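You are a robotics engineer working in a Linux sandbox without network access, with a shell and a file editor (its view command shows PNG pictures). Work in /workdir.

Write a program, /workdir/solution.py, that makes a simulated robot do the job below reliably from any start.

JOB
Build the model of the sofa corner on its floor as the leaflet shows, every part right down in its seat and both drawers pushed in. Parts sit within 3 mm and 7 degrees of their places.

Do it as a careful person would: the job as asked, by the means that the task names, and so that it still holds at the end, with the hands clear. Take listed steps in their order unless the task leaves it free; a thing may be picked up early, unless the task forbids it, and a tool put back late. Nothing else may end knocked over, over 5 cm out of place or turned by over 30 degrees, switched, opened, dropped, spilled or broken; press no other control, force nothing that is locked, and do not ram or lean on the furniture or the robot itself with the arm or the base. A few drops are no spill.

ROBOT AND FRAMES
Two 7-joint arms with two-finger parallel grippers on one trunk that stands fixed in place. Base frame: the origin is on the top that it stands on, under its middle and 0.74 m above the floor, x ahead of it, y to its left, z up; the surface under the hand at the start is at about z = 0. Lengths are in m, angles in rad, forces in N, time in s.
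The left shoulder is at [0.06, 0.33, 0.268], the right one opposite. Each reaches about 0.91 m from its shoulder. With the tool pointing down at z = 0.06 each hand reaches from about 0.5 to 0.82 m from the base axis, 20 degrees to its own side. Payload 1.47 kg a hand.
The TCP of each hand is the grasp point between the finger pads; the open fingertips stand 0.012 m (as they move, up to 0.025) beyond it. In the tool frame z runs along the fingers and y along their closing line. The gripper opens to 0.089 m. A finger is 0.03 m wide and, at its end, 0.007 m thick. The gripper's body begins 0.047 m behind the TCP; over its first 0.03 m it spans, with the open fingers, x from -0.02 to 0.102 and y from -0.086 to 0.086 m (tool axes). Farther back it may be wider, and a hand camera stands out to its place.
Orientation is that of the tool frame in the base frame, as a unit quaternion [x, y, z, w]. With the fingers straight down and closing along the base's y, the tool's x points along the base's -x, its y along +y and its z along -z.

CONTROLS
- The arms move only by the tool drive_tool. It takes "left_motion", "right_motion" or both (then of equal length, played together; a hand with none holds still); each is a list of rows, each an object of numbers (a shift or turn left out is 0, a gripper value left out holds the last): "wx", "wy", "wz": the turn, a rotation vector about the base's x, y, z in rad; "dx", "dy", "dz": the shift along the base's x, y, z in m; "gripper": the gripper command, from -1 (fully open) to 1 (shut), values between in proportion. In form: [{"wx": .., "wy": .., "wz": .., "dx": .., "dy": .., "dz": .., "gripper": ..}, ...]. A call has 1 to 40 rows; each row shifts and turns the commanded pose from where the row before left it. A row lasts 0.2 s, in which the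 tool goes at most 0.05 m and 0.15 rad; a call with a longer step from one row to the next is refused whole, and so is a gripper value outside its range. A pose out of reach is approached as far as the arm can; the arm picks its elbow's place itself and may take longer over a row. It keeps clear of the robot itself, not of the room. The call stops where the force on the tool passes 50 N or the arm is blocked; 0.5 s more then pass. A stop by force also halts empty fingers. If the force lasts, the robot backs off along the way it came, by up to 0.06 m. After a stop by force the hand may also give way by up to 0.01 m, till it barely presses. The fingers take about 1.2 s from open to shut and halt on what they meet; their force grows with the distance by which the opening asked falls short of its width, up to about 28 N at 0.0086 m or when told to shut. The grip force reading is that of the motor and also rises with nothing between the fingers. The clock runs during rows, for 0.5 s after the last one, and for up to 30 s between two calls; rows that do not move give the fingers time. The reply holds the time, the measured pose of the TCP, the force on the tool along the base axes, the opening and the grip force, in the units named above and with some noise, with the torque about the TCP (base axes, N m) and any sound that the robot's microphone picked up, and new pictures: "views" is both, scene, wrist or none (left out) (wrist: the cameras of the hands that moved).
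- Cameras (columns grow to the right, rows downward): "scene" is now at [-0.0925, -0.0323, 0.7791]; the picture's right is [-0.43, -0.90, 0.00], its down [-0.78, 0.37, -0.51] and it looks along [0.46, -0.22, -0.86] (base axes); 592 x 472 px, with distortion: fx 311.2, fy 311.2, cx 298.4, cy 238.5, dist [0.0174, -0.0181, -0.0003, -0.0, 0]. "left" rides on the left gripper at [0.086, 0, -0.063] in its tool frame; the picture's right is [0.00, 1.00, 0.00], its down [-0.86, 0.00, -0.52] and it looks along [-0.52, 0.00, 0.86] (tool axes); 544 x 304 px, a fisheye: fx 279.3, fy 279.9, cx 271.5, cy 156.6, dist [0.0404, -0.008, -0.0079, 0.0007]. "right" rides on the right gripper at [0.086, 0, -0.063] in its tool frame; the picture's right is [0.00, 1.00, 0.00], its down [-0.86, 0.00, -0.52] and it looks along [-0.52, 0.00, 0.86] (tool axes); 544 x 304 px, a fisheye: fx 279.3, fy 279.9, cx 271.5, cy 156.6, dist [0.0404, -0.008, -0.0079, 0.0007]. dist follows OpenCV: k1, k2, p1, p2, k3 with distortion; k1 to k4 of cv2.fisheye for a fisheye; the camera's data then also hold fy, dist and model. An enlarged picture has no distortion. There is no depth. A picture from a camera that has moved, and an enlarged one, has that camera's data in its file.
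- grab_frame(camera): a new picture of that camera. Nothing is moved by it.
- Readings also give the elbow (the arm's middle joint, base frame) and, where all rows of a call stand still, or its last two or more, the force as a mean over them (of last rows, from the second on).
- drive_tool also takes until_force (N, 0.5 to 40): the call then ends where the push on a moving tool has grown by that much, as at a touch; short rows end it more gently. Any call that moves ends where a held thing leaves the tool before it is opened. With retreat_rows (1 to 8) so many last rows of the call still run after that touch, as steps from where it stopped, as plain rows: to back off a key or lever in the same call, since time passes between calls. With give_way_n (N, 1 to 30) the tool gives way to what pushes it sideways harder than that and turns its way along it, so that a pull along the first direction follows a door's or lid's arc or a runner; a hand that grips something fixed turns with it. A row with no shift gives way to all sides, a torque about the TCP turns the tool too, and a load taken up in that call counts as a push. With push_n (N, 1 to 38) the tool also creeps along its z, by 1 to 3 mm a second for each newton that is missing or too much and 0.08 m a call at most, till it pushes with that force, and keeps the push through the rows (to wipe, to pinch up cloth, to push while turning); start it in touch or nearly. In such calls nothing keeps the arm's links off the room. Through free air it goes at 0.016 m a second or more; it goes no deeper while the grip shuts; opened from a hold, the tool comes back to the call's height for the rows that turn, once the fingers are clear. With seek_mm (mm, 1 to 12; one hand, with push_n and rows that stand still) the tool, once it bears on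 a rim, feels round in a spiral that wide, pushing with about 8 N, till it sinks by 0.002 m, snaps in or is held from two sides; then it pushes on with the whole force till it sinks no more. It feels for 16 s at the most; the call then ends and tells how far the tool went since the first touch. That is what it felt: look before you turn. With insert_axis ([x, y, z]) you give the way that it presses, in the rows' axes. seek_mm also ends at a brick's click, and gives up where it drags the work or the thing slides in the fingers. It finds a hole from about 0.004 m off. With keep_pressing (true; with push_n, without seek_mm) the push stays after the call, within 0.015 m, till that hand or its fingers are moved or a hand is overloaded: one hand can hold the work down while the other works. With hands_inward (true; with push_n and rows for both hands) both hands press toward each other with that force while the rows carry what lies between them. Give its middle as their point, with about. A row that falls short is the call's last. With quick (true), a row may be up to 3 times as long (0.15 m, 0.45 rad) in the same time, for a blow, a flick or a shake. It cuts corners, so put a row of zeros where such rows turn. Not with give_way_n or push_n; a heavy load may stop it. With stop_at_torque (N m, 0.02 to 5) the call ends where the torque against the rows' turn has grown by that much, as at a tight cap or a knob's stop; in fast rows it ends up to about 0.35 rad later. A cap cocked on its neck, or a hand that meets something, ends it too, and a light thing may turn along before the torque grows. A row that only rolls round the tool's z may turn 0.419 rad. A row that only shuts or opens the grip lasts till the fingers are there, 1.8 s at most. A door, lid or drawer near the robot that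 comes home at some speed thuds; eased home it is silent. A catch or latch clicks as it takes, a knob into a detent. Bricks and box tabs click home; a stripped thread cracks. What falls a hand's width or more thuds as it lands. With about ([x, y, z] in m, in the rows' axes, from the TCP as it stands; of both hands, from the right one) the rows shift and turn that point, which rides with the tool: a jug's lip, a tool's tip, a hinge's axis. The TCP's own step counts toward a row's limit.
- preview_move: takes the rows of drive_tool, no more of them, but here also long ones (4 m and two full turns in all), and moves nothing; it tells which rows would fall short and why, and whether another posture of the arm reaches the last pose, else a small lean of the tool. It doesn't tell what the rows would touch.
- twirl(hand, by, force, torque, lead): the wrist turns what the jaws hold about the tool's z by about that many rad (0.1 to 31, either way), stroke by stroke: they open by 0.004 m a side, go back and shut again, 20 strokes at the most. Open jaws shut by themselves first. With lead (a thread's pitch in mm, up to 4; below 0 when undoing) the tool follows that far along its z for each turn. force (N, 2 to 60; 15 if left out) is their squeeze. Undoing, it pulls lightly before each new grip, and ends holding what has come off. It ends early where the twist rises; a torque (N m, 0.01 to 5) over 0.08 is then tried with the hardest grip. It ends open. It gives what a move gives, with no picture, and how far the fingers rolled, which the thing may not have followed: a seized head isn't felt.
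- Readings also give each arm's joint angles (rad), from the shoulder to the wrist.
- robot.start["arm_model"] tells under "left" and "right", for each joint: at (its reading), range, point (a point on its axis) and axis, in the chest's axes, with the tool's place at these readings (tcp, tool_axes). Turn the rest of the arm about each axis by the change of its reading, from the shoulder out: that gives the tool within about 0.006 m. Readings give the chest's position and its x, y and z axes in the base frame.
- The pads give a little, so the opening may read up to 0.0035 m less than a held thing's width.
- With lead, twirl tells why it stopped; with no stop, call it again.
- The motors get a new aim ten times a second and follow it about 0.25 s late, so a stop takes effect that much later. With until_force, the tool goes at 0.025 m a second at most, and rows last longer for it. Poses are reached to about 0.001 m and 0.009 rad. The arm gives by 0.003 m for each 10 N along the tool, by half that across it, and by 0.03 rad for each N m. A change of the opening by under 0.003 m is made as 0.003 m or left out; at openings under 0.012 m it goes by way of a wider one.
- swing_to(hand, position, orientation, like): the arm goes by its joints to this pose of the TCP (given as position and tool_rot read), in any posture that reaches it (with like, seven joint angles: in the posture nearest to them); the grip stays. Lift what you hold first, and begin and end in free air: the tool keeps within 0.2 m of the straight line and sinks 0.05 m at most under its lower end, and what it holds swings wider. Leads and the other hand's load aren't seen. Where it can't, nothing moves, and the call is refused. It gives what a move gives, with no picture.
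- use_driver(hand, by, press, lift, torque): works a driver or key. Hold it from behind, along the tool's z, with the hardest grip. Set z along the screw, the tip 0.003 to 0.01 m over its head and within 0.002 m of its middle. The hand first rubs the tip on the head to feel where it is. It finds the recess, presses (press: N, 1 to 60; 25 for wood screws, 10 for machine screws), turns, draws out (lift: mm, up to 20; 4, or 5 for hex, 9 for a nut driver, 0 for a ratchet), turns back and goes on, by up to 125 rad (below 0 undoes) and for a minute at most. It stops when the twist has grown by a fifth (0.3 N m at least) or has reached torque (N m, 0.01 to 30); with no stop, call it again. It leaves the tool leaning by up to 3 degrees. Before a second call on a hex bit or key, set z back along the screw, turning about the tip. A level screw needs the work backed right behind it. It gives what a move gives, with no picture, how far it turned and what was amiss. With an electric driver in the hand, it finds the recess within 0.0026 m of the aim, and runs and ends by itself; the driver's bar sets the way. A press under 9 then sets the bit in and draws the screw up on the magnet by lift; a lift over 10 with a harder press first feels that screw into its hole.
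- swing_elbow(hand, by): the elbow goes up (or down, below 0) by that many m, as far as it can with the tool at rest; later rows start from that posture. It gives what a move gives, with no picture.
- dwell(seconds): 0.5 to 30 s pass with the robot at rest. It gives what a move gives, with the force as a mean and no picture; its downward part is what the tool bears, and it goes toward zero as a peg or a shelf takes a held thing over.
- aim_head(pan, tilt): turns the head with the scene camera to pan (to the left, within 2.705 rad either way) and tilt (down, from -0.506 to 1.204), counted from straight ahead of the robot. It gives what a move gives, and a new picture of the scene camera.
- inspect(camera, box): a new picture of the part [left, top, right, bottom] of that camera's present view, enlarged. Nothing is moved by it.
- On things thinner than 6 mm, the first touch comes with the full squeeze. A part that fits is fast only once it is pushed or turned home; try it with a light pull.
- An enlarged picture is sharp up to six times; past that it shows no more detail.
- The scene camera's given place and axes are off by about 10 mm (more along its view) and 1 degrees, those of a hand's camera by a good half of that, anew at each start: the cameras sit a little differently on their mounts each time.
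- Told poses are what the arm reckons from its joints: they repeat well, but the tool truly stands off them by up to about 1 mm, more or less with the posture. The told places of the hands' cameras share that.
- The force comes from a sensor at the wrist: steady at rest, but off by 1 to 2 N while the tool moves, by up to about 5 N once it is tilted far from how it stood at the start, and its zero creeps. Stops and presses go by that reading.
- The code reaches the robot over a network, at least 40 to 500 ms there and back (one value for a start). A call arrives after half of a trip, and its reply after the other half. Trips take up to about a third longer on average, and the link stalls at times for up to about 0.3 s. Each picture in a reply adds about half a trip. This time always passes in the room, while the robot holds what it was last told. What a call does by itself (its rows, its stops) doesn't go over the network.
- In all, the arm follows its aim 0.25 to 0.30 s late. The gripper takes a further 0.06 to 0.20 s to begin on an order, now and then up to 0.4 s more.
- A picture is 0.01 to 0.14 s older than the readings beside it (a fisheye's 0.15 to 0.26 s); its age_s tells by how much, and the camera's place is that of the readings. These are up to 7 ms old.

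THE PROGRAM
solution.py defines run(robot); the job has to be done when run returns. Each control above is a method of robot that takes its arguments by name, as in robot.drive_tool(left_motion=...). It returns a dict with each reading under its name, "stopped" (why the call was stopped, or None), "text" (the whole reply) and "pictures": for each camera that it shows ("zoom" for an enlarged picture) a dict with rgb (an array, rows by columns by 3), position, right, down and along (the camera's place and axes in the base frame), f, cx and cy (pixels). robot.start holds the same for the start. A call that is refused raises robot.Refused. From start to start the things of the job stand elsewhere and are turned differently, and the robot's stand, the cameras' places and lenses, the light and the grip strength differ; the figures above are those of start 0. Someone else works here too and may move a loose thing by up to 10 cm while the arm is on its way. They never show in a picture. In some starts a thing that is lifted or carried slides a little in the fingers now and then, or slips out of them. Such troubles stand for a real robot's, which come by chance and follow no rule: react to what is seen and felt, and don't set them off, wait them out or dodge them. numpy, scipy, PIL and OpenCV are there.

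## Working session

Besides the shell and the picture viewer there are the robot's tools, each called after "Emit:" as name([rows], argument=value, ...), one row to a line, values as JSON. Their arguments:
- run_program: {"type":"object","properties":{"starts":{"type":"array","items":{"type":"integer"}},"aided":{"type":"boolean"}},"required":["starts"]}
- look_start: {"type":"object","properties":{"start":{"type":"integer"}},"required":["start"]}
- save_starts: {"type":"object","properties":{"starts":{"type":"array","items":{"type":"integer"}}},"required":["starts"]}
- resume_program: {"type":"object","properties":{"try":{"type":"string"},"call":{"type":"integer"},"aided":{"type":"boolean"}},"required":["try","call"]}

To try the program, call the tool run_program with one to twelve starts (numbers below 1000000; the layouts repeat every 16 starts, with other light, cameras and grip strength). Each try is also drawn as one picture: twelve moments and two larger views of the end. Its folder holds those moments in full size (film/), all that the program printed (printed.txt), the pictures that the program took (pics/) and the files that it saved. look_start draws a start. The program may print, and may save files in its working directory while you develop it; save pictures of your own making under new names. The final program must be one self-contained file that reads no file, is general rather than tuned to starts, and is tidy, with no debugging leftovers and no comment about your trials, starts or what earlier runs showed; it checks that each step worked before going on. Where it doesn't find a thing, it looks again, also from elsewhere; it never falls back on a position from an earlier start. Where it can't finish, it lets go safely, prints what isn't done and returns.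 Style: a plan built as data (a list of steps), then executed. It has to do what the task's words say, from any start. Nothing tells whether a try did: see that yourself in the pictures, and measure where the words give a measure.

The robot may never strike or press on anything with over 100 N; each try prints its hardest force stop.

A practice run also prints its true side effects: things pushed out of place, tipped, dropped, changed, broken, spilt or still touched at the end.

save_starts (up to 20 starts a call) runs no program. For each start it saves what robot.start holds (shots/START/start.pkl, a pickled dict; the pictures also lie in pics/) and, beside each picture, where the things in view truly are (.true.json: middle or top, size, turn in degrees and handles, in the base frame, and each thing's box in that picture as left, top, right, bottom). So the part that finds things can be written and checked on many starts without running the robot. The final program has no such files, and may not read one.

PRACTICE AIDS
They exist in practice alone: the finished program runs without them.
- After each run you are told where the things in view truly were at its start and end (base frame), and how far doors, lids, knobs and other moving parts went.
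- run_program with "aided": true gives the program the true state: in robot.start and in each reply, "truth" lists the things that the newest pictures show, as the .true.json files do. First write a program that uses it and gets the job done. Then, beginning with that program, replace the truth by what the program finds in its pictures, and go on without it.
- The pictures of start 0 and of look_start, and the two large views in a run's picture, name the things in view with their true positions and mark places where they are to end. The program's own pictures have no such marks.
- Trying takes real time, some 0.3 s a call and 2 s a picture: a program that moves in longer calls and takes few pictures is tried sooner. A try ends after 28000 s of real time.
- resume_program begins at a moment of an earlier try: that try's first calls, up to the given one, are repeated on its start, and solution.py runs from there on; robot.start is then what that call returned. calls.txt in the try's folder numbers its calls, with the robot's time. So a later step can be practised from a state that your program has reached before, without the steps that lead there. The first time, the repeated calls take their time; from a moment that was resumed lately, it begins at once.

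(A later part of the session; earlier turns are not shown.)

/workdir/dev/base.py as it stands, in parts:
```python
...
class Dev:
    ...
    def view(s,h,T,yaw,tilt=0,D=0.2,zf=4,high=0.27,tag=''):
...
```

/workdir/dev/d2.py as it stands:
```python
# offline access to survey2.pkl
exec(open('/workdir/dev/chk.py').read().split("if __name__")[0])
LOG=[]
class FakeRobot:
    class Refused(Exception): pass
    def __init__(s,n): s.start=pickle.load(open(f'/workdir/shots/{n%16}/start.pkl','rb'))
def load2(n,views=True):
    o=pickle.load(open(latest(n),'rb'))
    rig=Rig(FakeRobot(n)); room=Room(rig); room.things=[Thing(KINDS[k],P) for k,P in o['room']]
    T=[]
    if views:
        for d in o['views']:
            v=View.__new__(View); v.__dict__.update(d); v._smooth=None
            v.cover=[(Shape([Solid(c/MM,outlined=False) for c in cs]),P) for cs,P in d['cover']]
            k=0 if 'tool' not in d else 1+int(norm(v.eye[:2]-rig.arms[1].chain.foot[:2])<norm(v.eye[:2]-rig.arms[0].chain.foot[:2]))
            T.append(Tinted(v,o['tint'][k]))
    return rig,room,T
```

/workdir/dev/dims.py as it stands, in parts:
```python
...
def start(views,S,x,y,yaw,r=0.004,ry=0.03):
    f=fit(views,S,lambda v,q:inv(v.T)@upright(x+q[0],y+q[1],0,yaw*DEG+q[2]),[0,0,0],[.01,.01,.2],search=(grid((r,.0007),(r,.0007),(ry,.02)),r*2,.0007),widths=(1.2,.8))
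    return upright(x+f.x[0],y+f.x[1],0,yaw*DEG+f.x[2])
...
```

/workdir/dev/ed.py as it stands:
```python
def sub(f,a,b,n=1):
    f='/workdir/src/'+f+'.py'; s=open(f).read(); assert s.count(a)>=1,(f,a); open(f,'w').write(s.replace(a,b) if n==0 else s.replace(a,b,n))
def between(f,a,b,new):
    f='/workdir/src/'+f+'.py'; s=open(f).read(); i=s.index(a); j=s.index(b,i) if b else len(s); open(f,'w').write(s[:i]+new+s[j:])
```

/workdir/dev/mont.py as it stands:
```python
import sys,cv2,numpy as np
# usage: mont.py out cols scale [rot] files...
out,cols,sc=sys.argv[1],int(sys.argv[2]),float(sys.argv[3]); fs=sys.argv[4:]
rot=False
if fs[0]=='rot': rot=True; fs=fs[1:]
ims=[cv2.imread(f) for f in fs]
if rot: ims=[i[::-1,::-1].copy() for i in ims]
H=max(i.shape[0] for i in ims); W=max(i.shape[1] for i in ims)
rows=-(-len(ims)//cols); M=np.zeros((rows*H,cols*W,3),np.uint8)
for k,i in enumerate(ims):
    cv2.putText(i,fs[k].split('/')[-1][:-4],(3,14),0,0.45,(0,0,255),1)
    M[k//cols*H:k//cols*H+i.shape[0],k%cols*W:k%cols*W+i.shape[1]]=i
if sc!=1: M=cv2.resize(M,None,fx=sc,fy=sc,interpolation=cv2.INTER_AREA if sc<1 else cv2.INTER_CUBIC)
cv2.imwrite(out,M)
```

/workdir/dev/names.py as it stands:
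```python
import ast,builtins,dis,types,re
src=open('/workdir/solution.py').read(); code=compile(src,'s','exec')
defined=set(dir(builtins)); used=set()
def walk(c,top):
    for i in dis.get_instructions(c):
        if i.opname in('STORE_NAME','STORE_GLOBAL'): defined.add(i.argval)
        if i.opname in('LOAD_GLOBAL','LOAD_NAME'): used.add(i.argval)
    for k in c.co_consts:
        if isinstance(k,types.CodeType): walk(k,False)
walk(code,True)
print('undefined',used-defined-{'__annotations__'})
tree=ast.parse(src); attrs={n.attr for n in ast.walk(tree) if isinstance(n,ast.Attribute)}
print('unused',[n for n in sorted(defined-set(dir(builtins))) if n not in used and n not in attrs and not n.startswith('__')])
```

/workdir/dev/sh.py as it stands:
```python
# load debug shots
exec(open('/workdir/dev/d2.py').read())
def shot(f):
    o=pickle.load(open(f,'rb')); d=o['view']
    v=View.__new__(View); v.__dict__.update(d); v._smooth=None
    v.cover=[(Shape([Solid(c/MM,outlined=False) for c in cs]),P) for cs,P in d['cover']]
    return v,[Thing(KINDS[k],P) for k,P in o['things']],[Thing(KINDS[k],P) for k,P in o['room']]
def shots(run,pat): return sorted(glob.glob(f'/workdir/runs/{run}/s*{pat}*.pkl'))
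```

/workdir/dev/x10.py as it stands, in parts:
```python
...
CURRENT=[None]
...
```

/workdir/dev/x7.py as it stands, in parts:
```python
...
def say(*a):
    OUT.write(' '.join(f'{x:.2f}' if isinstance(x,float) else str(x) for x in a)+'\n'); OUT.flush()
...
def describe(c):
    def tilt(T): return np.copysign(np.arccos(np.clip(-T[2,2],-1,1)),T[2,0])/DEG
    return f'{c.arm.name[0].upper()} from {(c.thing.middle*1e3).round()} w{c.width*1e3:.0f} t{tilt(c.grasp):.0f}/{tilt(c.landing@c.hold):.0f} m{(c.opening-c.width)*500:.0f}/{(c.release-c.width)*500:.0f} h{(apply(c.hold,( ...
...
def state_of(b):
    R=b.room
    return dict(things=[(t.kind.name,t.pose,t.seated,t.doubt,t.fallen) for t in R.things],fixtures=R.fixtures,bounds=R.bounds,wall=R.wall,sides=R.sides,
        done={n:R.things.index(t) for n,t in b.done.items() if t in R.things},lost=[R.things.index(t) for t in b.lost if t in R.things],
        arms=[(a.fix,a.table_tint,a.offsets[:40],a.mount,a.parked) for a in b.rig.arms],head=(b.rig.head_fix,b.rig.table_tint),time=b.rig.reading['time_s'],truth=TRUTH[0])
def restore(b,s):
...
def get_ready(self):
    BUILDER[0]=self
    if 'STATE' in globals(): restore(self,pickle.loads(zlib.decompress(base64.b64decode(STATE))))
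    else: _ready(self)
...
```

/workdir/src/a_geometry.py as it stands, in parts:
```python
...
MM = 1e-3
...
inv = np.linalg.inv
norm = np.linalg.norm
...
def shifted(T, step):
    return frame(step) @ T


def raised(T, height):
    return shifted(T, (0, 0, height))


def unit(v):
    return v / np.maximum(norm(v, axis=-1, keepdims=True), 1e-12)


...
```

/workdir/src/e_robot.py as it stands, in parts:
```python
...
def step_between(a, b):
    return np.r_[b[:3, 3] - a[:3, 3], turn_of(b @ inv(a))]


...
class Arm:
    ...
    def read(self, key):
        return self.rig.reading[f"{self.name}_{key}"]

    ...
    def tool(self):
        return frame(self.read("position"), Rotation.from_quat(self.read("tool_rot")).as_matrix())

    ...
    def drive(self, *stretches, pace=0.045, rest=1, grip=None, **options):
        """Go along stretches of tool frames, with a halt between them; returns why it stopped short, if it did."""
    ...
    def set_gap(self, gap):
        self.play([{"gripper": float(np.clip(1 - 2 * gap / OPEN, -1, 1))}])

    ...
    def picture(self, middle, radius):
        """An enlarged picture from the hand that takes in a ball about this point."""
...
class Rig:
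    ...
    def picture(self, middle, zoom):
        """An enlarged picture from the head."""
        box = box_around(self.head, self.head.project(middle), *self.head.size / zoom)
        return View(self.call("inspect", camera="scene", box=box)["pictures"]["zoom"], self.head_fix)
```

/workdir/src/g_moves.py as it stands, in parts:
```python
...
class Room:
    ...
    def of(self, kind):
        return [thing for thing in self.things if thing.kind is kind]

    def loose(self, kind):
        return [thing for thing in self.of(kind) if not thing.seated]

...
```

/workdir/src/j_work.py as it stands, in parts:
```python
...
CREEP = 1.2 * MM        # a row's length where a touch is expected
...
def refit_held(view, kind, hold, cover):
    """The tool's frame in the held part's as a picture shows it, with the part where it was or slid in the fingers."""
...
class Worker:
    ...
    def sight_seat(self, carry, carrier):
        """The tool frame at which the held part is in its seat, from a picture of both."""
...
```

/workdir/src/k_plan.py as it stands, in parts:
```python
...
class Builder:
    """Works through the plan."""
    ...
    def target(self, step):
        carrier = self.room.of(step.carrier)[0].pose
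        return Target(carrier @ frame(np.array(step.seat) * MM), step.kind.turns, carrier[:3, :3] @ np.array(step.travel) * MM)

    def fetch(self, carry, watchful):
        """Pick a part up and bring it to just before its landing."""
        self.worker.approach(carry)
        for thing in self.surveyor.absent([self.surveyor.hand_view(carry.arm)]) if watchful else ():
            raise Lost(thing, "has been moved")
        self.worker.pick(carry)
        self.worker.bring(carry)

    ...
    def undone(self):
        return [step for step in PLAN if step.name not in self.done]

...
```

View /workdir/pics/m.png

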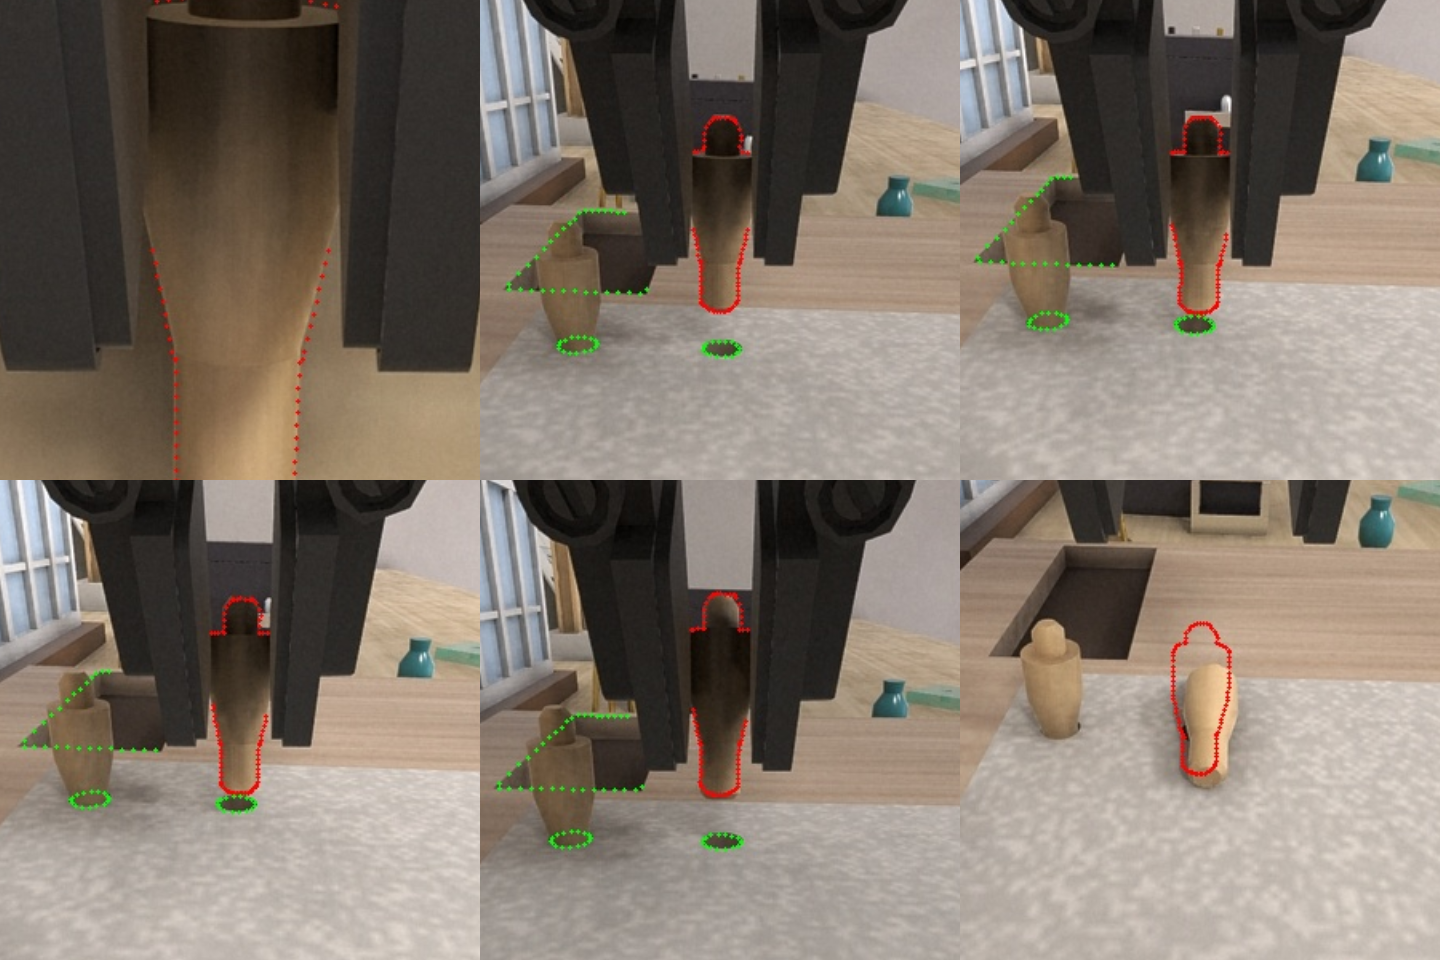

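```bash
cd /workdir && cat > dev/stat3.py <<'EOF'
exec(open('/workdir/dev/sh.py').read())
import re
rows=[]
for run in sys.argv[1:]:
    for d in sorted(glob.glob(f'runs/{run}_start*')):
        try: L=open(d+'/log.txt').read().split('\n')
        except FileNotFoundError: continue
        fs=sorted(glob.glob(d+'/s*_seat_*.pkl')); k=-1; last=None; n=0
        for i,l in enumerate(L):
            if l.startswith('carry'): carry=l.split()[1]; n=0; tilt=int(re.search(r't-?\d+/(-?\d+)',l).group(1))
            if l.startswith('held'): last=l
            if l.startswith('floor [') and L[i-1].startswith('held'): k+=1
            if l.startswith('insert') and k<len(fs):
                n+=1
                o=pickle.load(open(fs[k],'rb')); tool=o['view']['tool']; kind=o['things'][0][0]
                off=np.array(l.split('off')[1].split(']')[0].strip(' [').split(),float); s=float(l.split('short')[1].split()[0])
                y=tool[:3,1]; x=np.cross(y,[0,0,-1])
                rows.append((kind,d[5:],carry,tilt,n,s,off[:3]@x,off[:3]@y,off[3:]@x,off[3:]@y,off[5]))
for kind in ['leg','trestle','sideboard','window','armrest','pad','lamp stand']:
    for name,f in (('in',lambda r:r[5]<1.5),('stopped',lambda r:r[5]>=1.5)):
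        a=np.array([r[5:] for r in rows if r[0]==kind and f(r) and '029_start12' not in r[1]])
        if len(a): print(kind,name,len(a),'mean',a.mean(0).round(2),'sd',a.std(0).round(2))
for r in rows:
    if r[0] in('leg',) and r[4]==1 and r[3]==0 and r[1].startswith('029'): print(r[1][4:],r[2],np.round(r[5:],1))
EOF
python dev/stat3.py 027 029 030
```

```text
leg in 50 mean [-0.21  0.    0.04  0.73  0.15  0.3 ] sd [0.45 0.33 0.26 3.   2.61 3.12]
leg stopped 56 mean [ 8.85  0.08  0.03 -0.25 -0.27 -0.88] sd [0.5  0.44 0.56 3.56 3.36 2.92]
trestle in 18 mean [ 0.06 -0.26  0.07 -0.54 -1.42  0.17] sd [0.33 0.4  0.35 2.18 2.21 2.56]
trestle stopped 19 mean [ 9.1   0.07  0.04 -0.59 -0.33  0.48] sd [0.62 0.39 0.33 1.93 3.42 3.08]
sideboard in 10 mean [ 0.18  0.    0.02 -0.63 -0.35  0.81] sd [0.25 0.28 0.31 1.64 2.56 2.16]
sideboard stopped 6 mean [ 9.04 -0.14 -0.06 -0.5   1.16  0.98] sd [0.79 0.48 0.46 1.57 2.3  4.44]
window in 10 mean [ 0.06  0.18  0.19  0.15 -1.31 -0.43] sd [0.77 0.34 0.45 3.46 2.71 2.66]
window stopped 16 mean [14.8  -0.12 -0.23  0.53 -0.77 -0.29] sd [4.12 0.9  1.48 4.04 5.94 2.84]
armrest in 23 mean [-0.38  0.35 -0.04 -0.05  0.33 -1.02] sd [0.3  0.37 0.61 2.42 1.84 2.98]
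armrest stopped 8 mean [ 8.66 -0.29 -0.14  0.05  0.44 -0.4 ] sd [1.07 0.57 0.26 1.6  3.69 3.1 ]
pad in 26 mean [ 0.18  0.24  0.03  0.54 -0.93  0.84] sd [0.27 0.32 0.51 2.19 1.97 2.39]
lamp stand in 9 mean [ 0.21  0.5   0.01 -1.31  1.52 -0.93] sd [0.36 0.53 0.4  3.35 4.09 2.27]
lamp stand stopped 4 mean [ 7.61  0.01 -0.15 -2.25  0.51 -3.59] sd [0.29 0.44 0.46 1.71 2.31 6.23]
start11 L [-2.4  0.5  0.1  0.6  1.  -3.1]
start11 L [-1.  -0.1  0.4  0.6  1.6 -1.4]
start11 L [ 0.2  0.1  0.4 -0.9  1.3 -2.7]
start11 L [-0.6 -0.2 -0.4 -0.7  4.1 -1.8]
start12 R [ 0.2  0.2  0.6  4.9  0.5 -3.2]
start12 L [-0.2  0.2 -0.3  0.7  0.9  1. ]
start13 L [ 0.1  0.5 -0.1 -3.7 -2.8 -4.6]
start13 R [ 9.4  0.4 -0.  -1.6 -1.7 -2.4]
start14 R [-0.1  0.3  0.2  1.3 -4.1  3.3]
start14 R [-0.5 -0.4  0.4 -4.2 -1.2 -1.8]
start14 R [ 8.6 -0.2 -0.3  4.5 -4.   1.1]
start14 R [ 9.1  0.4 -0.   6.5  1.6 -1.9]
start15 R [ 8.7  0.1  0.1  1.6 -0.5 -4. ]
start7 L [-0.6 -0.1 -0.1 -2.5  3.  -1.9]
start7 R [ 0.2 -0.2 -0.4 -2.6 -3.8 -0.2]
start7 L [ 8.5  0.2  0.8  1.7 -2.7 -4. ]
```

```bash
cd /workdir && cat dev/build.py; ls shots | head -30 | tr '\n' ' '; echo; ls runs/030_start14 | grep state_ | sort -t_ -k2 -n | head -8 | tr '\n' ' '; head -3 runs/030_start14/calls.txt | cut -c1-200; grep -n -m12 '^==' runs/030_start14/log.txt; cat dev/r1.py
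```

```text
# usage: build.py [extra files or state pickles...]  -> solution.py = src/*.py + extras
import sys,glob,base64,zlib
txt=''.join(open(f).read() for f in sorted(glob.glob('/workdir/src/*.py')))
for f in sys.argv[1:]:
    if f.endswith('.pkl'):
        txt+='\n\nSTATE='+repr(base64.b64encode(zlib.compress(open(f,'rb').read())))+'\n'
        t=f.split('state_')[1][:-4]; print('call',[l.split()[0] for l in open(f.split('state_')[0]+'calls.txt') if l.split()[1]==t])
    elif '=' in f: txt+='\n'+f+'\n'
    else: txt+='\n\n'+open(f).read()
open('/workdir/solution.py','w').write(txt); print(len(txt.splitlines()),'lines')
0 1 10 11 12 13 14 15 2 3 4 5 6 7 8 9 
state_189.1.pkl state_251.0.pkl state_320.6.pkl state_369.2.pkl state_429.2.pkl state_491.0.pkl state_526.1.pkl state_581.9.pkl 1 2.6 s swing_to
2 2.8 s preview_move
3 4.0 s drive_tool
24:== rear left leg t 189.10 189
36:== rear right leg t 251.00 217
43:== rear right leg t 283.90 235
46:== rear right leg t 320.60 253
62:== front left leg t 369.20 280
69:== front left leg t 396.10 298
71:== front left leg t 429.20 315
88:== front left leg t 491.00 350
91:== front left leg t 526.10 366
98:== front left leg t 581.90 416
121:== front left leg t 647.30 460
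124:== front left leg t 683.40 476
exec(open('/workdir/dev/p1.py').read().split("if __name__")[0])
def fromrun(run,n):
    rig=Rig(FakeRobot(n)); room=Room(rig); room.things=[Thing(KINDS[k],P,s) for k,P,s in pickle.load(open(f'/workdir/runs/{run}/room.pkl','rb'))]
    room.add_wall(room.of(LEAFLET)[0]); room.fence()
    for a in rig.arms: a.table_tint=0
    mv=Mover(rig,room); return rig,room,mv,Planner(room,mv)
def target(room,name):
    st=next(s for s in PLAN if s.name==name); car=room.of(st.carrier)[0]
    return st,Target(car.pose@frame(np.array(st.seat)*MM),st.kind.turns,car.pose[:3,:3]@np.array(st.travel)*MM)
if __name__=='__main__':
    for k in STOCK:
        if k.grips: print(k.name,[tuple(r[2,:3].round(1)) for r in k.rests],regrips(k))
```

```bash
cd /workdir && python - <<'EOF'
exec(open('/workdir/dev/ed.py').read())
sub('dev/build.py',"        txt+='\\n\\nSTATE='+repr(base64.b64encode(zlib.compress(open(f,'rb').read())))+'\\n'\n",
"""        import pickle,re,json
        n=int(re.search(r'start(\\d+)',f).group(1)); s=pickle.load(open(f,'rb'))
        s['arm_model']=s.get('arm_model') or pickle.load(open(f'/workdir/shots/{n%16}/start.pkl','rb'))['arm_model']
        txt+='\\n\\nSTATE='+repr(base64.b64encode(zlib.compress(pickle.dumps(s))))+'\\n'
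""")
sub('dev/x7.py',"time=b.rig.reading['time_s'],truth=TRUTH[0])","time=b.rig.reading['time_s'],truth=TRUTH[0],arm_model=b.rig.robot.start['arm_model'])")
open('dev/x7.py','a').write('''class Proxy:
    def __init__(s,robot):
        s.r=robot; s.start=dict(robot.start); s.start['arm_model']=pickle.loads(zlib.decompress(base64.b64decode(STATE)))['arm_model']
        s.start['pictures']={c:robot.grab_frame(camera=c)['pictures'][c] for c in ('scene','left','right')}
        s.start.update({k:v for k,v in robot.dwell(seconds=0.5).items() if k!='pictures'})
    def __getattr__(s,n): return getattr(s.r,n)
_init=Builder.__init__
Builder.__init__=lambda self,robot:_init(self,Proxy(robot) if 'STATE' in globals() else robot)
''')
open('dev/x11.py','w').write('''# insertion experiments
def build(b):
    b.get_ready(); step=b.undone[0]; target=b.target(step); W=b.worker; CURRENT=step
    carry=next(filter(None,(b.planner.carry(t,target) for t in b.room.loose(step.kind))))
    say(describe(carry)); b.fetch(carry,False); arm=carry.arm; carrier=b.room.of(step.carrier)[0]
    entry=target.entry; way=unit(entry); L=norm(entry)
    def hover(g): arm.drive(shifted(g,-entry-6*MM*way),shifted(g,-entry-2.5*MM*way),rest=1)
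    def short(g): return (g[:3,3]-arm.tool[:3,3])@way
    def back(g): arm.drive(shifted(arm.aim,-(max(L-short(g),0)+5*MM)*way),pace=0.004,rest=2)
    def home():
        g=W.sight_seat(carry,carrier)
        for o in [(0,0),(0,0),(1,0),(-1,0),(0,1),(0,-1),(2,0),(-2,0),(1,1),(1,-1),(-1,1),(-1,-1),(3,0),(-3,0)]:
            h=shifted(g,(o[0]*ex+o[1]*ey)*0.8*MM); hover(h); arm.drive(shifted(h,3*MM*way),pace=CREEP,rest=0,until_force=4)
            if short(h)<2.5*MM: return True
            back(h)
    nominal=carry.landing@carry.hold; hold=carry.hold; ey=nominal[:3,1]; ex=np.cross(ey,way)
    def regrip():
        arm.set_gap(carry.width+8*MM); arm.drive(raised(centre,4*MM),centre,pace=0.004,rest=2); arm.set_gap(0); carry.hold=hold
    assert home(); centre=arm.tool.copy(); centre[:3,:3]=nominal[:3,:3]; centre[2,3]=nominal[2,3]; regrip(); back(centre)
    for name,act in STRATEGIES.items():
        for o in OFFSETS:
            g=shifted(centre,(o[0]*ex+o[1]*ey)*MM); hover(g); f0=arm.force; t0=b.rig.reading['time_s']; p0=arm.tool[:3,3]-centre[:3,3]
            st=act(arm,g,way,L,ex,ey); s=short(g); p=arm.tool[:3,3]-centre[:3,3]; f=arm.force-f0; tq=np.array(arm.read('ft_torque')); dt=b.rig.reading['time_s']-t0
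            line=f'TRIAL {name} {o} pre {p0@ex*1e3:.1f},{p0@ey*1e3:.1f} short {s*1e3:.1f} at {p@ex*1e3:.1f},{p@ey*1e3:.1f} f {f@ex:.1f},{f@ey:.1f},{f[2]:.1f} {dt:.0f}s'
            back(g); view=arm.picture(carry.landing[:3,3],0.06); h,_=refit_held(view,carry.thing.kind,hold,())
            d=step_between(view.tool@inv(hold),view.tool@inv(h)); say(line,'slid',(d[[2]]*1e3).round(1),'foot',round(d[:3]@ex*1e3,1),'pitch',round(d[3:]@ey*1e3))
            if np.abs(h-hold).max()>0.03 or abs(d[2])>0.8*MM:
                carry.hold=h
                if not home(): say('LOST'); return
                regrip(); back(centre)
Builder.build=build
finish=lambda b:None
Builder.withdraw=lambda b:None
OFFSETS=[(0,0),(0.6,0),(0,0.6),(-0.6,0),(0,-0.6),(1.2,0),(0,1.2),(-1.2,0),(0,-1.2),(1.8,0),(0,1.8)]
def creep(**k): return lambda arm,g,way,L,ex,ey: arm.drive(shifted(g,1*MM*way),pace=CREEP,rest=0,**k)
STRATEGIES=dict(u3=creep(until_force=3),give=creep(until_force=8,give_way_n=1.5),u12=creep(until_force=12))
''')
EOF
python dev/build.py dev/x7.py dev/x11.py runs/030_start14/state_189.1.pkl && python dev/names.py
```

```text
Traceback (most recent call last):
  File "<stdin>", line 2, in <module>
  File "<string>", line 2, in sub
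FileNotFoundError: [Errno 2] No such file or directory: '/workdir/src/dev/build.py.py'
Traceback (most recent call last):
  File "/workdir/dev/build.py", line 9, in <module>
    else: txt+='\n\n'+open(f).read()
                      ~~~~^^^
FileNotFoundError: [Errno 2] No such file or directory: 'dev/x11.py'
```

```bash
cd /workdir && cat dev/ed.py && cat >> dev/ed.py <<'EOF'
def rsub(f,a,b):
    f='/workdir/'+f; s=open(f).read(); assert s.count(a)==1,(s.count(a),a); open(f,'w').write(s.replace(a,b))
EOF
python - <<'EOF'
exec(open('/workdir/dev/ed.py').read())
rsub('dev/build.py',"        txt+='\\n\\nSTATE='+repr(base64.b64encode(zlib.compress(open(f,'rb').read())))+'\\n'\n",
"""        import pickle,re,json
        n=int(re.search(r'start(\\d+)',f).group(1)); s=pickle.load(open(f,'rb'))
        s['arm_model']=s.get('arm_model') or pickle.load(open(f'/workdir/shots/{n%16}/start.pkl','rb'))['arm_model']
        txt+='\\n\\nSTATE='+repr(base64.b64encode(zlib.compress(pickle.dumps(s))))+'\\n'
""")
rsub('dev/x7.py',"time=b.rig.reading['time_s'],truth=TRUTH[0])","time=b.rig.reading['time_s'],truth=TRUTH[0],arm_model=b.rig.robot.start['arm_model'])")
open('dev/x7.py','a').write('''class Proxy:
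    def __init__(s,robot):
        s.r=robot; s.start=dict(robot.start); s.start['arm_model']=pickle.loads(zlib.decompress(base64.b64decode(STATE)))['arm_model']
        s.start['pictures']={c:robot.grab_frame(camera=c)['pictures'][c] for c in ('scene','left','right')}
        s.start.update({k:v for k,v in robot.dwell(seconds=0.5).items() if k!='pictures'})
    def __getattr__(s,n): return getattr(s.r,n)
_init=Builder.__init__
Builder.__init__=lambda self,robot:_init(self,Proxy(robot) if 'STATE' in globals() else robot)
''')
open('dev/x11.py','w').write('''# insertion experiments
def build(b):
    b.get_ready(); step=b.undone[0]; target=b.target(step); W=b.worker; CURRENT=step
    carry=next(filter(None,(b.planner.carry(t,target) for t in b.room.loose(step.kind))))
    say(describe(carry)); b.fetch(carry,False); arm=carry.arm; carrier=b.room.of(step.carrier)[0]
    entry=target.entry; way=unit(entry); L=norm(entry)
    def hover(g): arm.drive(shifted(g,-entry-6*MM*way),shifted(g,-entry-2.5*MM*way),rest=1)
    def short(g): return (g[:3,3]-arm.tool[:3,3])@way
    def back(g): arm.drive(shifted(arm.aim,-(max(L-short(g),0)+5*MM)*way),pace=0.004,rest=2)
    def home():
        g=W.sight_seat(carry,carrier)
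        for o in [(0,0),(0,0),(1,0),(-1,0),(0,1),(0,-1),(2,0),(-2,0),(1,1),(1,-1),(-1,1),(-1,-1),(3,0),(-3,0)]:
            h=shifted(g,(o[0]*ex+o[1]*ey)*0.8*MM); hover(h); arm.drive(shifted(h,3*MM*way),pace=CREEP,rest=0,until_force=4)
            if short(h)<2.5*MM: return True
            back(h)
    nominal=carry.landing@carry.hold; hold=carry.hold; ey=nominal[:3,1]; ex=np.cross(ey,way)
    def regrip():
        arm.set_gap(carry.width+8*MM); arm.drive(raised(centre,4*MM),centre,pace=0.004,rest=2); arm.set_gap(0); carry.hold=hold
    assert home(); centre=arm.tool.copy(); centre[:3,:3]=nominal[:3,:3]; centre[2,3]=nominal[2,3]; regrip(); back(centre)
    for name,act in STRATEGIES.items():
        for o in OFFSETS:
            g=shifted(centre,(o[0]*ex+o[1]*ey)*MM); hover(g); f0=arm.force; t0=b.rig.reading['time_s']; p0=arm.tool[:3,3]-centre[:3,3]
            st=act(arm,g,way,L,ex,ey); s=short(g); p=arm.tool[:3,3]-centre[:3,3]; f=arm.force-f0; tq=np.array(arm.read('ft_torque')); dt=b.rig.reading['time_s']-t0
            line=f'TRIAL {name} {o} pre {p0@ex*1e3:.1f},{p0@ey*1e3:.1f} short {s*1e3:.1f} at {p@ex*1e3:.1f},{p@ey*1e3:.1f} f {f@ex:.1f},{f@ey:.1f},{f[2]:.1f} {dt:.0f}s'
            back(g); view=arm.picture(carry.landing[:3,3],0.06); h,_=refit_held(view,carry.thing.kind,hold,())
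            d=step_between(view.tool@inv(hold),view.tool@inv(h)); say(line,'slid',(d[[2]]*1e3).round(1),'foot',round(d[:3]@ex*1e3,1),'pitch',round(d[3:]@ey*1e3))
            if np.abs(h-hold).max()>0.03 or abs(d[2])>0.8*MM:
                carry.hold=h
                if not home(): say('LOST'); return
                regrip(); back(centre)
Builder.build=build
finish=lambda b:None
Builder.withdraw=lambda b:None
OFFSETS=[(0,0),(0.6,0),(0,0.6),(-0.6,0),(0,-0.6),(1.2,0),(0,1.2),(-1.2,0),(0,-1.2),(1.8,0),(0,1.8)]
def creep(**k): return lambda arm,g,way,L,ex,ey: arm.drive(shifted(g,1*MM*way),pace=CREEP,rest=0,**k)
STRATEGIES=dict(u3=creep(until_force=3),give=creep(until_force=8,give_way_n=1.5),u12=creep(until_force=12))
''')
EOF
python dev/build.py dev/x7.py dev/x11.py runs/030_start14/state_189.1.pkl && python dev/names.py
```

```text
def sub(f,a,b,n=1):
    f='/workdir/src/'+f+'.py'; s=open(f).read(); assert s.count(a)>=1,(f,a); open(f,'w').write(s.replace(a,b) if n==0 else s.replace(a,b,n))
def between(f,a,b,new):
    f='/workdir/src/'+f+'.py'; s=open(f).read(); i=s.index(a); j=s.index(b,i) if b else len(s); open(f,'w').write(s[:i]+new+s[j:])
call ['139']
2453 lines
undefined set()
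unused ['run']
```

Emit:
resume_program(try="030_start14", call=139)

```text
start 14: the program ran to its end; ended at 926 s after 447 calls; force stops 0; side effects: model leg is still touched; picture: runs/031_start14/film.png
truly, at the start (base frame, m): model sofa leg middle [0.478, -0.164, 0.02], turned -134.0 degrees; model sofa leg middle [0.24, 0.171, 0.02], turned -30.0 degrees; model sofa leg middle [0.016, -0.125, 0.02], turned -117.0 degrees; model sofa leg middle [0.117, 0.175, 0.02], turned -114.0 degrees; model sofa base middle [0.319, 0.091, 0.012], turned 95.0 degrees; model seat pad middle [0.164, 0.239, 0.007], turned -59.0 degrees; model armrest middle [0.386, 0.189, 0.016], turned 178.0 degrees; model seat pad middle [0.108, 0.075, 0.007], turned 175.0 degrees; model armrest middle [0.481, -0.099, 0.016], turned -157.0 degrees; model sofa back middle [0.464, 0.111, 0.025], turned 5.0 degrees; model table trestle middle [0.151, -0.412, 0.025], turned -103.0 degrees; model table trestle middle [0.311, -0.543, 0.025], turned -91.0 degrees; model table top middle [0.121, -0.626, 0.005], turned -47.0 degrees; model lamp stand middle [0.38, -0.482, 0.056], turned -46.0 degrees; model lampshade middle [0.289, -0.783, 0.014], turned -41.0 degrees; model sideboard middle [0.335, -0.593, 0.039], turned -6.0 degrees
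truly, at the end (base frame, m): model sofa leg middle [0.478, -0.164, 0.02], turned -134.0 degrees; model sofa leg middle [0.24, 0.171, 0.02], turned -30.0 degrees; model sofa leg middle [0.016, -0.125, 0.02], turned -117.0 degrees; model sofa leg middle [0.357, -0.154, 0.054], turned -149.0 degrees; model sofa base middle [0.319, 0.091, 0.012], turned 95.0 degrees; model seat pad middle [0.164, 0.239, 0.007], turned -59.0 degrees; model armrest middle [0.386, 0.189, 0.016], turned 178.0 degrees; model seat pad middle [0.108, 0.075, 0.007], turned 175.0 degrees; model armrest middle [0.481, -0.099, 0.016], turned -157.0 degrees; model sofa back middle [0.464, 0.111, 0.025], turned 5.0 degrees; model table trestle middle [0.151, -0.412, 0.025], turned -103.0 degrees; model table trestle middle [0.311, -0.543, 0.025], turned -91.0 degrees; model table top middle [0.121, -0.626, 0.005], turned -47.0 degrees; model lamp stand middle [0.38, -0.482, 0.056], turned -46.0 degrees; model lampshade middle [0.289, -0.783, 0.014], turned -41.0 degrees; model sideboard middle [0.335, -0.593, 0.039], turned -6.0 degrees
Not done: rear left leg, rear right leg, front left leg, front right leg, sofa base, left seat pad, right seat pad, sofa back, left armrest, right armrest, left trestle, right trestle, table top, lamp stand, lampshade, sideboard, vase, left drawer, right drawer, window.
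```

```bash
cd /workdir && grep -E '^(TRIAL|LOST)' runs/031_start14/log.txt | cut -c7-
```

```text
u3 (0, 0) pre -0.3,-0.2 short 0.3 at -0.2,-0.5 f 0.2,0.1,0.4 3s slid [-1.4] foot 0.30 pitch 15
u3 (0.6, 0) pre 0.6,0.4 short 9.0 at 0.7,0.1 f -0.1,0.2,0.6 2s slid [-0.6] foot 0.50 pitch 1
u3 (0, 0.6) pre -0.1,0.6 short 8.9 at 0.1,0.3 f -0.5,-0.0,0.6 2s slid [-0.6] foot 0.50 pitch 1
u3 (-0.6, 0) pre -1.0,0.8 short 0.0 at -0.7,0.6 f 0.1,0.0,0.5 3s slid [-0.5] foot 0.50 pitch 1
u3 (0, -0.6) pre -0.1,-0.9 short 9.3 at 0.2,-0.9 f -0.1,0.2,0.2 2s slid [-0.6] foot 0.50 pitch 1
u3 (1.2, 0) pre 1.0,0.1 short 9.2 at 1.0,-0.0 f -0.3,0.0,0.0 2s slid [-0.5] foot 0.50 pitch 1
u3 (0, 1.2) pre -0.6,1.7 short 9.1 at 0.2,1.2 f -0.3,-0.3,0.8 2s slid [-0.6] foot 0.50 pitch 1
u3 (-1.2, 0) pre -1.4,-0.4 short 4.4 at -0.8,0.6 f 1.4,0.5,-0.7 2s slid [-0.5] foot 0.50 pitch 1
u3 (0, -1.2) pre -0.8,-1.8 short 9.8 at -0.7,-2.0 f -0.3,0.3,1.1 2s slid [-0.5] foot 0.50 pitch 2
u3 (1.8, 0) pre 2.4,0.2 short 10.0 at 2.4,0.5 f -0.1,-0.0,0.4 2s slid [-0.5] foot 0.50 pitch 2
u3 (0, 1.8) pre -0.4,1.4 short 8.8 at 0.0,1.1 f 0.1,-0.4,0.3 2s slid [-0.5] foot 0.50 pitch 1
give (0, 0) pre -0.5,0.5 short -0.1 at -0.4,0.4 f -0.7,0.4,2.2 3s slid [-0.5] foot 0.40 pitch 1
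give (0.6, 0) pre 0.7,-0.1 short -0.1 at 0.2,0.1 f 0.3,-0.2,-0.2 3s slid [-0.5] foot 0.40 pitch 0
give (0, 0.6) pre -0.5,0.6 short 0.0 at -0.0,0.5 f 0.1,0.2,0.0 3s slid [-0.5] foot 0.40 pitch 1
give (-0.6, 0) pre -0.8,-0.2 short -0.4 at -0.5,0.1 f 0.2,0.4,0.0 3s slid [-0.5] foot 0.40 pitch 0
give (0, -0.6) pre -0.6,-0.2 short -0.1 at -0.1,-0.0 f 0.2,-0.0,0.7 3s slid [-0.5] foot 0.40 pitch 1
give (1.2, 0) pre 1.2,0.4 short 9.4 at 1.4,0.4 f 0.3,-0.1,0.3 2s slid [-0.9] foot -0.60 pitch -16
give (0, 1.2) pre -0.3,1.5 short 9.3 at 0.2,1.0 f -0.2,-0.1,0.5 2s slid [-1.6] foot -0.10 pitch 2
give (-1.2, 0) pre -1.3,-0.1 short -0.1 at -0.8,-0.0 f -0.3,0.7,2.2 3s slid [-0.5] foot 0.50 pitch 2
give (0, -1.2) pre 0.1,-1.2 short 8.4 at 0.4,-0.5 f -0.4,0.2,-0.1 2s slid [-0.9] foot -0.90 pitch -27
give (1.8, 0) pre 1.7,0.5 short 9.8 at 2.7,0.1 f -0.1,0.1,0.2 2s slid [-1.4] foot -0.30 pitch -7
give (0, 1.8) pre -0.1,2.2 short 9.3 at 0.4,1.3 f 0.1,-0.3,0.5 2s slid [-1.5] foot -0.40 pitch -8
u12 (0, 0) pre 0.6,0.3 short -0.6 at -0.0,0.4 f 0.3,0.1,-0.2 3s slid [-1.1] foot -1.20 pitch -38
u12 (0.6, 0) pre 0.6,-0.2 short -0.4 at 0.9,0.0 f 2.4,0.6,-0.2 3s slid [-0.1] foot -2.00 pitch -66
u12 (0, 0.6) pre 0.3,1.0 short 0.3 at 0.2,0.5 f -0.0,-0.2,1.3 3s slid [-0.5] foot 0.40 pitch 0
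u12 (-0.6, 0) pre -0.5,0.6 short -0.1 at -0.5,0.5 f 0.2,0.3,0.9 3s slid [-0.5] foot 0.40 pitch 0
u12 (0, -0.6) pre -0.6,-0.8 short -0.2 at -0.2,-0.6 f -0.2,0.1,0.5 3s slid [-1.] foot -0.40 pitch -10
u12 (1.2, 0) pre 1.0,0.1 short 0.1 at 0.9,-0.1 f -0.3,0.2,1.9 3s slid [-1.1] foot -1.60 pitch -52
u12 (0, 1.2) pre 0.0,1.1 short -0.3 at 0.6,0.9 f 0.4,-3.6,1.2 3s slid [-0.9] foot -0.90 pitch -28
u12 (-1.2, 0) pre -1.3,-0.8 short 0.0 at -0.5,0.1 f 2.7,0.1,0.7 3s slid [-0.6] foot 1.20 pitch 47
u12 (0, -1.2) pre -0.0,-1.5 short 0.5 at 0.3,-0.8 f 2.1,2.1,1.6 3s slid [-0.1] foot 0.10 pitch 0
u12 (1.8, 0) pre 1.1,-0.3 short 6.3 at 2.6,0.2 f -0.0,-0.3,-0.2 3s slid [1.6] foot -3.90 pitch -136
u12 (0, 1.8) pre -0.0,2.1 short 0.3 at 1.6,0.4 f 2.2,-1.5,1.2 3s slid [0.3] foot -1.10 pitch -36
```

```bash
cd /workdir && awk '/== right armrest/{c++} c>=3' runs/030_start13/log.txt | head -26 | cut -c1-150; ls runs/030_start13 | grep -E '^s0(7|8).*armrest.jpg' | tr '\n' ' '
```

```text
== right armrest t 909.20 606
rivals armrest [([-1.0, 0.0, 0.0], np.float64(0.426)), ([1.0, 0.0, -0.0], np.float64(0.408))]
doubt armrest 0.79 0.35 True
detour R from [455.  93.   8.] w41 t-30/60 m9/9 h[-3, 0, 18] so14 to [550. 180.   0.] [0. 0. 1.]
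look armrest [-0.21  1.85  0.  ] -0.66 0.98 1.00
grip 41.30 40.80 [-0.74  0.39  0.43] 0.79 0.94 0.85
held armrest still [-0.06 -0.08 -0.05  1.05 -0.28 -2.07] 0.98 moved [-0.2   0.03 -0.43  2.04  4.84 -2.19] 0.98
set down [-0.48  0.14  0.01  1.53  0.62 -1.59]
== right armrest t 991.00 652
carry L from [550. 180.  16.] w17 t-0/-0 m9/9 h[0, 0, 19] so56
look armrest [-0.14 -0.49  0.  ] -0.29 0.99 1.00
grip 16.80 16.90 [ 0.32 -0.99  0.  ] -0.22 0.99 0.58
held armrest still [-0.11 -0.18 -0.01  0.32 -0.49 -0.5 ] 0.80 moved [ -0.15   0.01   1.78  -0.65 -75.54   1.2 ] 0.98
floor [ 1.3  -0.45 -0.06  0.21 -0.89  3.68] [0.15 0.11 0.24] 0.90 0.57
carrier [ 0.03 -0.02  0.   -0.   -0.1  -8.33] [0.38 0.2  0.4 ] 0.97 0.29
held armrest still [ 0.03 -0.02 -0.01 -0.07  0.19  0.55] 0.92 moved [ 0.02 -0.06 -0.26  0.26 14.11  0.05] 0.92
floor [ 1.57 -0.66 -0.24  0.3  -0.91  2.81] [0.15 0.11 0.24] 0.93 0.58
carrier [ 0.44  0.25  0.   -0.01 -0.09 -7.84] [0.56 0.19 0.4 ] 0.99 0.28
insert True short 6.92 off [-0.57  0.18  6.92 -3.6   6.39 -0.28] [-1.3  0.   0.5]
held armrest still [-0.04 -0.01 -0.06  0.01 -0.38  0.02] 0.64 moved [-0.   -0.01 -0.12  0.02 -0.93  0.05] 0.64
floor [ 1.53 -0.71 -0.15  0.12 -1.08  3.12] [0.17 0.11 0.25] 0.91 0.44
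carrier [-0.07  0.23 -0.01 -0.    0.    0.45] [0.65 0.41 0.4 ] 0.31 0.23
insert True short 7.58 off [-0.1   0.11  7.58  2.01  2.55  3.32] [-2.  -0.2  0.9]
held armrest still [ 0.   -0.    0.    0.    0.03  0.02] 0.10 moved [ -0.    -0.01  -1.51   0.07 -11.97  -0.03] 0.70
floor [ 1.75 -0.78 -0.17  0.21 -0.99  3.07] [0.17 0.11 0.25] 0.88 0.45
carrier [ 0.01  0.72 -0.02 -0.01 -0.   -0.28] [0.62 0.33 0.4 ] 0.45 0.23
s070_look_armrest.jpg s071_grip_armrest.jpg s072_look_armrest.jpg s073_grip_armrest.jpg s074_seat_armrest.jpg s075_seat_armrest.jpg s076_seat_armrest.jpg s077_seat_armrest.jpg s078_seat_armrest.jpg s079_seat_armrest.jpg s080_look_armrest.jpg s081_grip_armrest.jpg s082_seat_armrest.jpg s083_seat_armrest.jpg s084_seat_armrest.jpg s085_seat_armrest.jpg s086_seat_armrest.jpg s087_after_armrest.jpg 
```

```bash
cd /workdir && rm -f pics/m.png; python dev/mont.py pics/m.png 3 0.85 runs/030_start13/s07{1,2,3,4,5,6}*armrest.jpg
```

```text
(no output)
```

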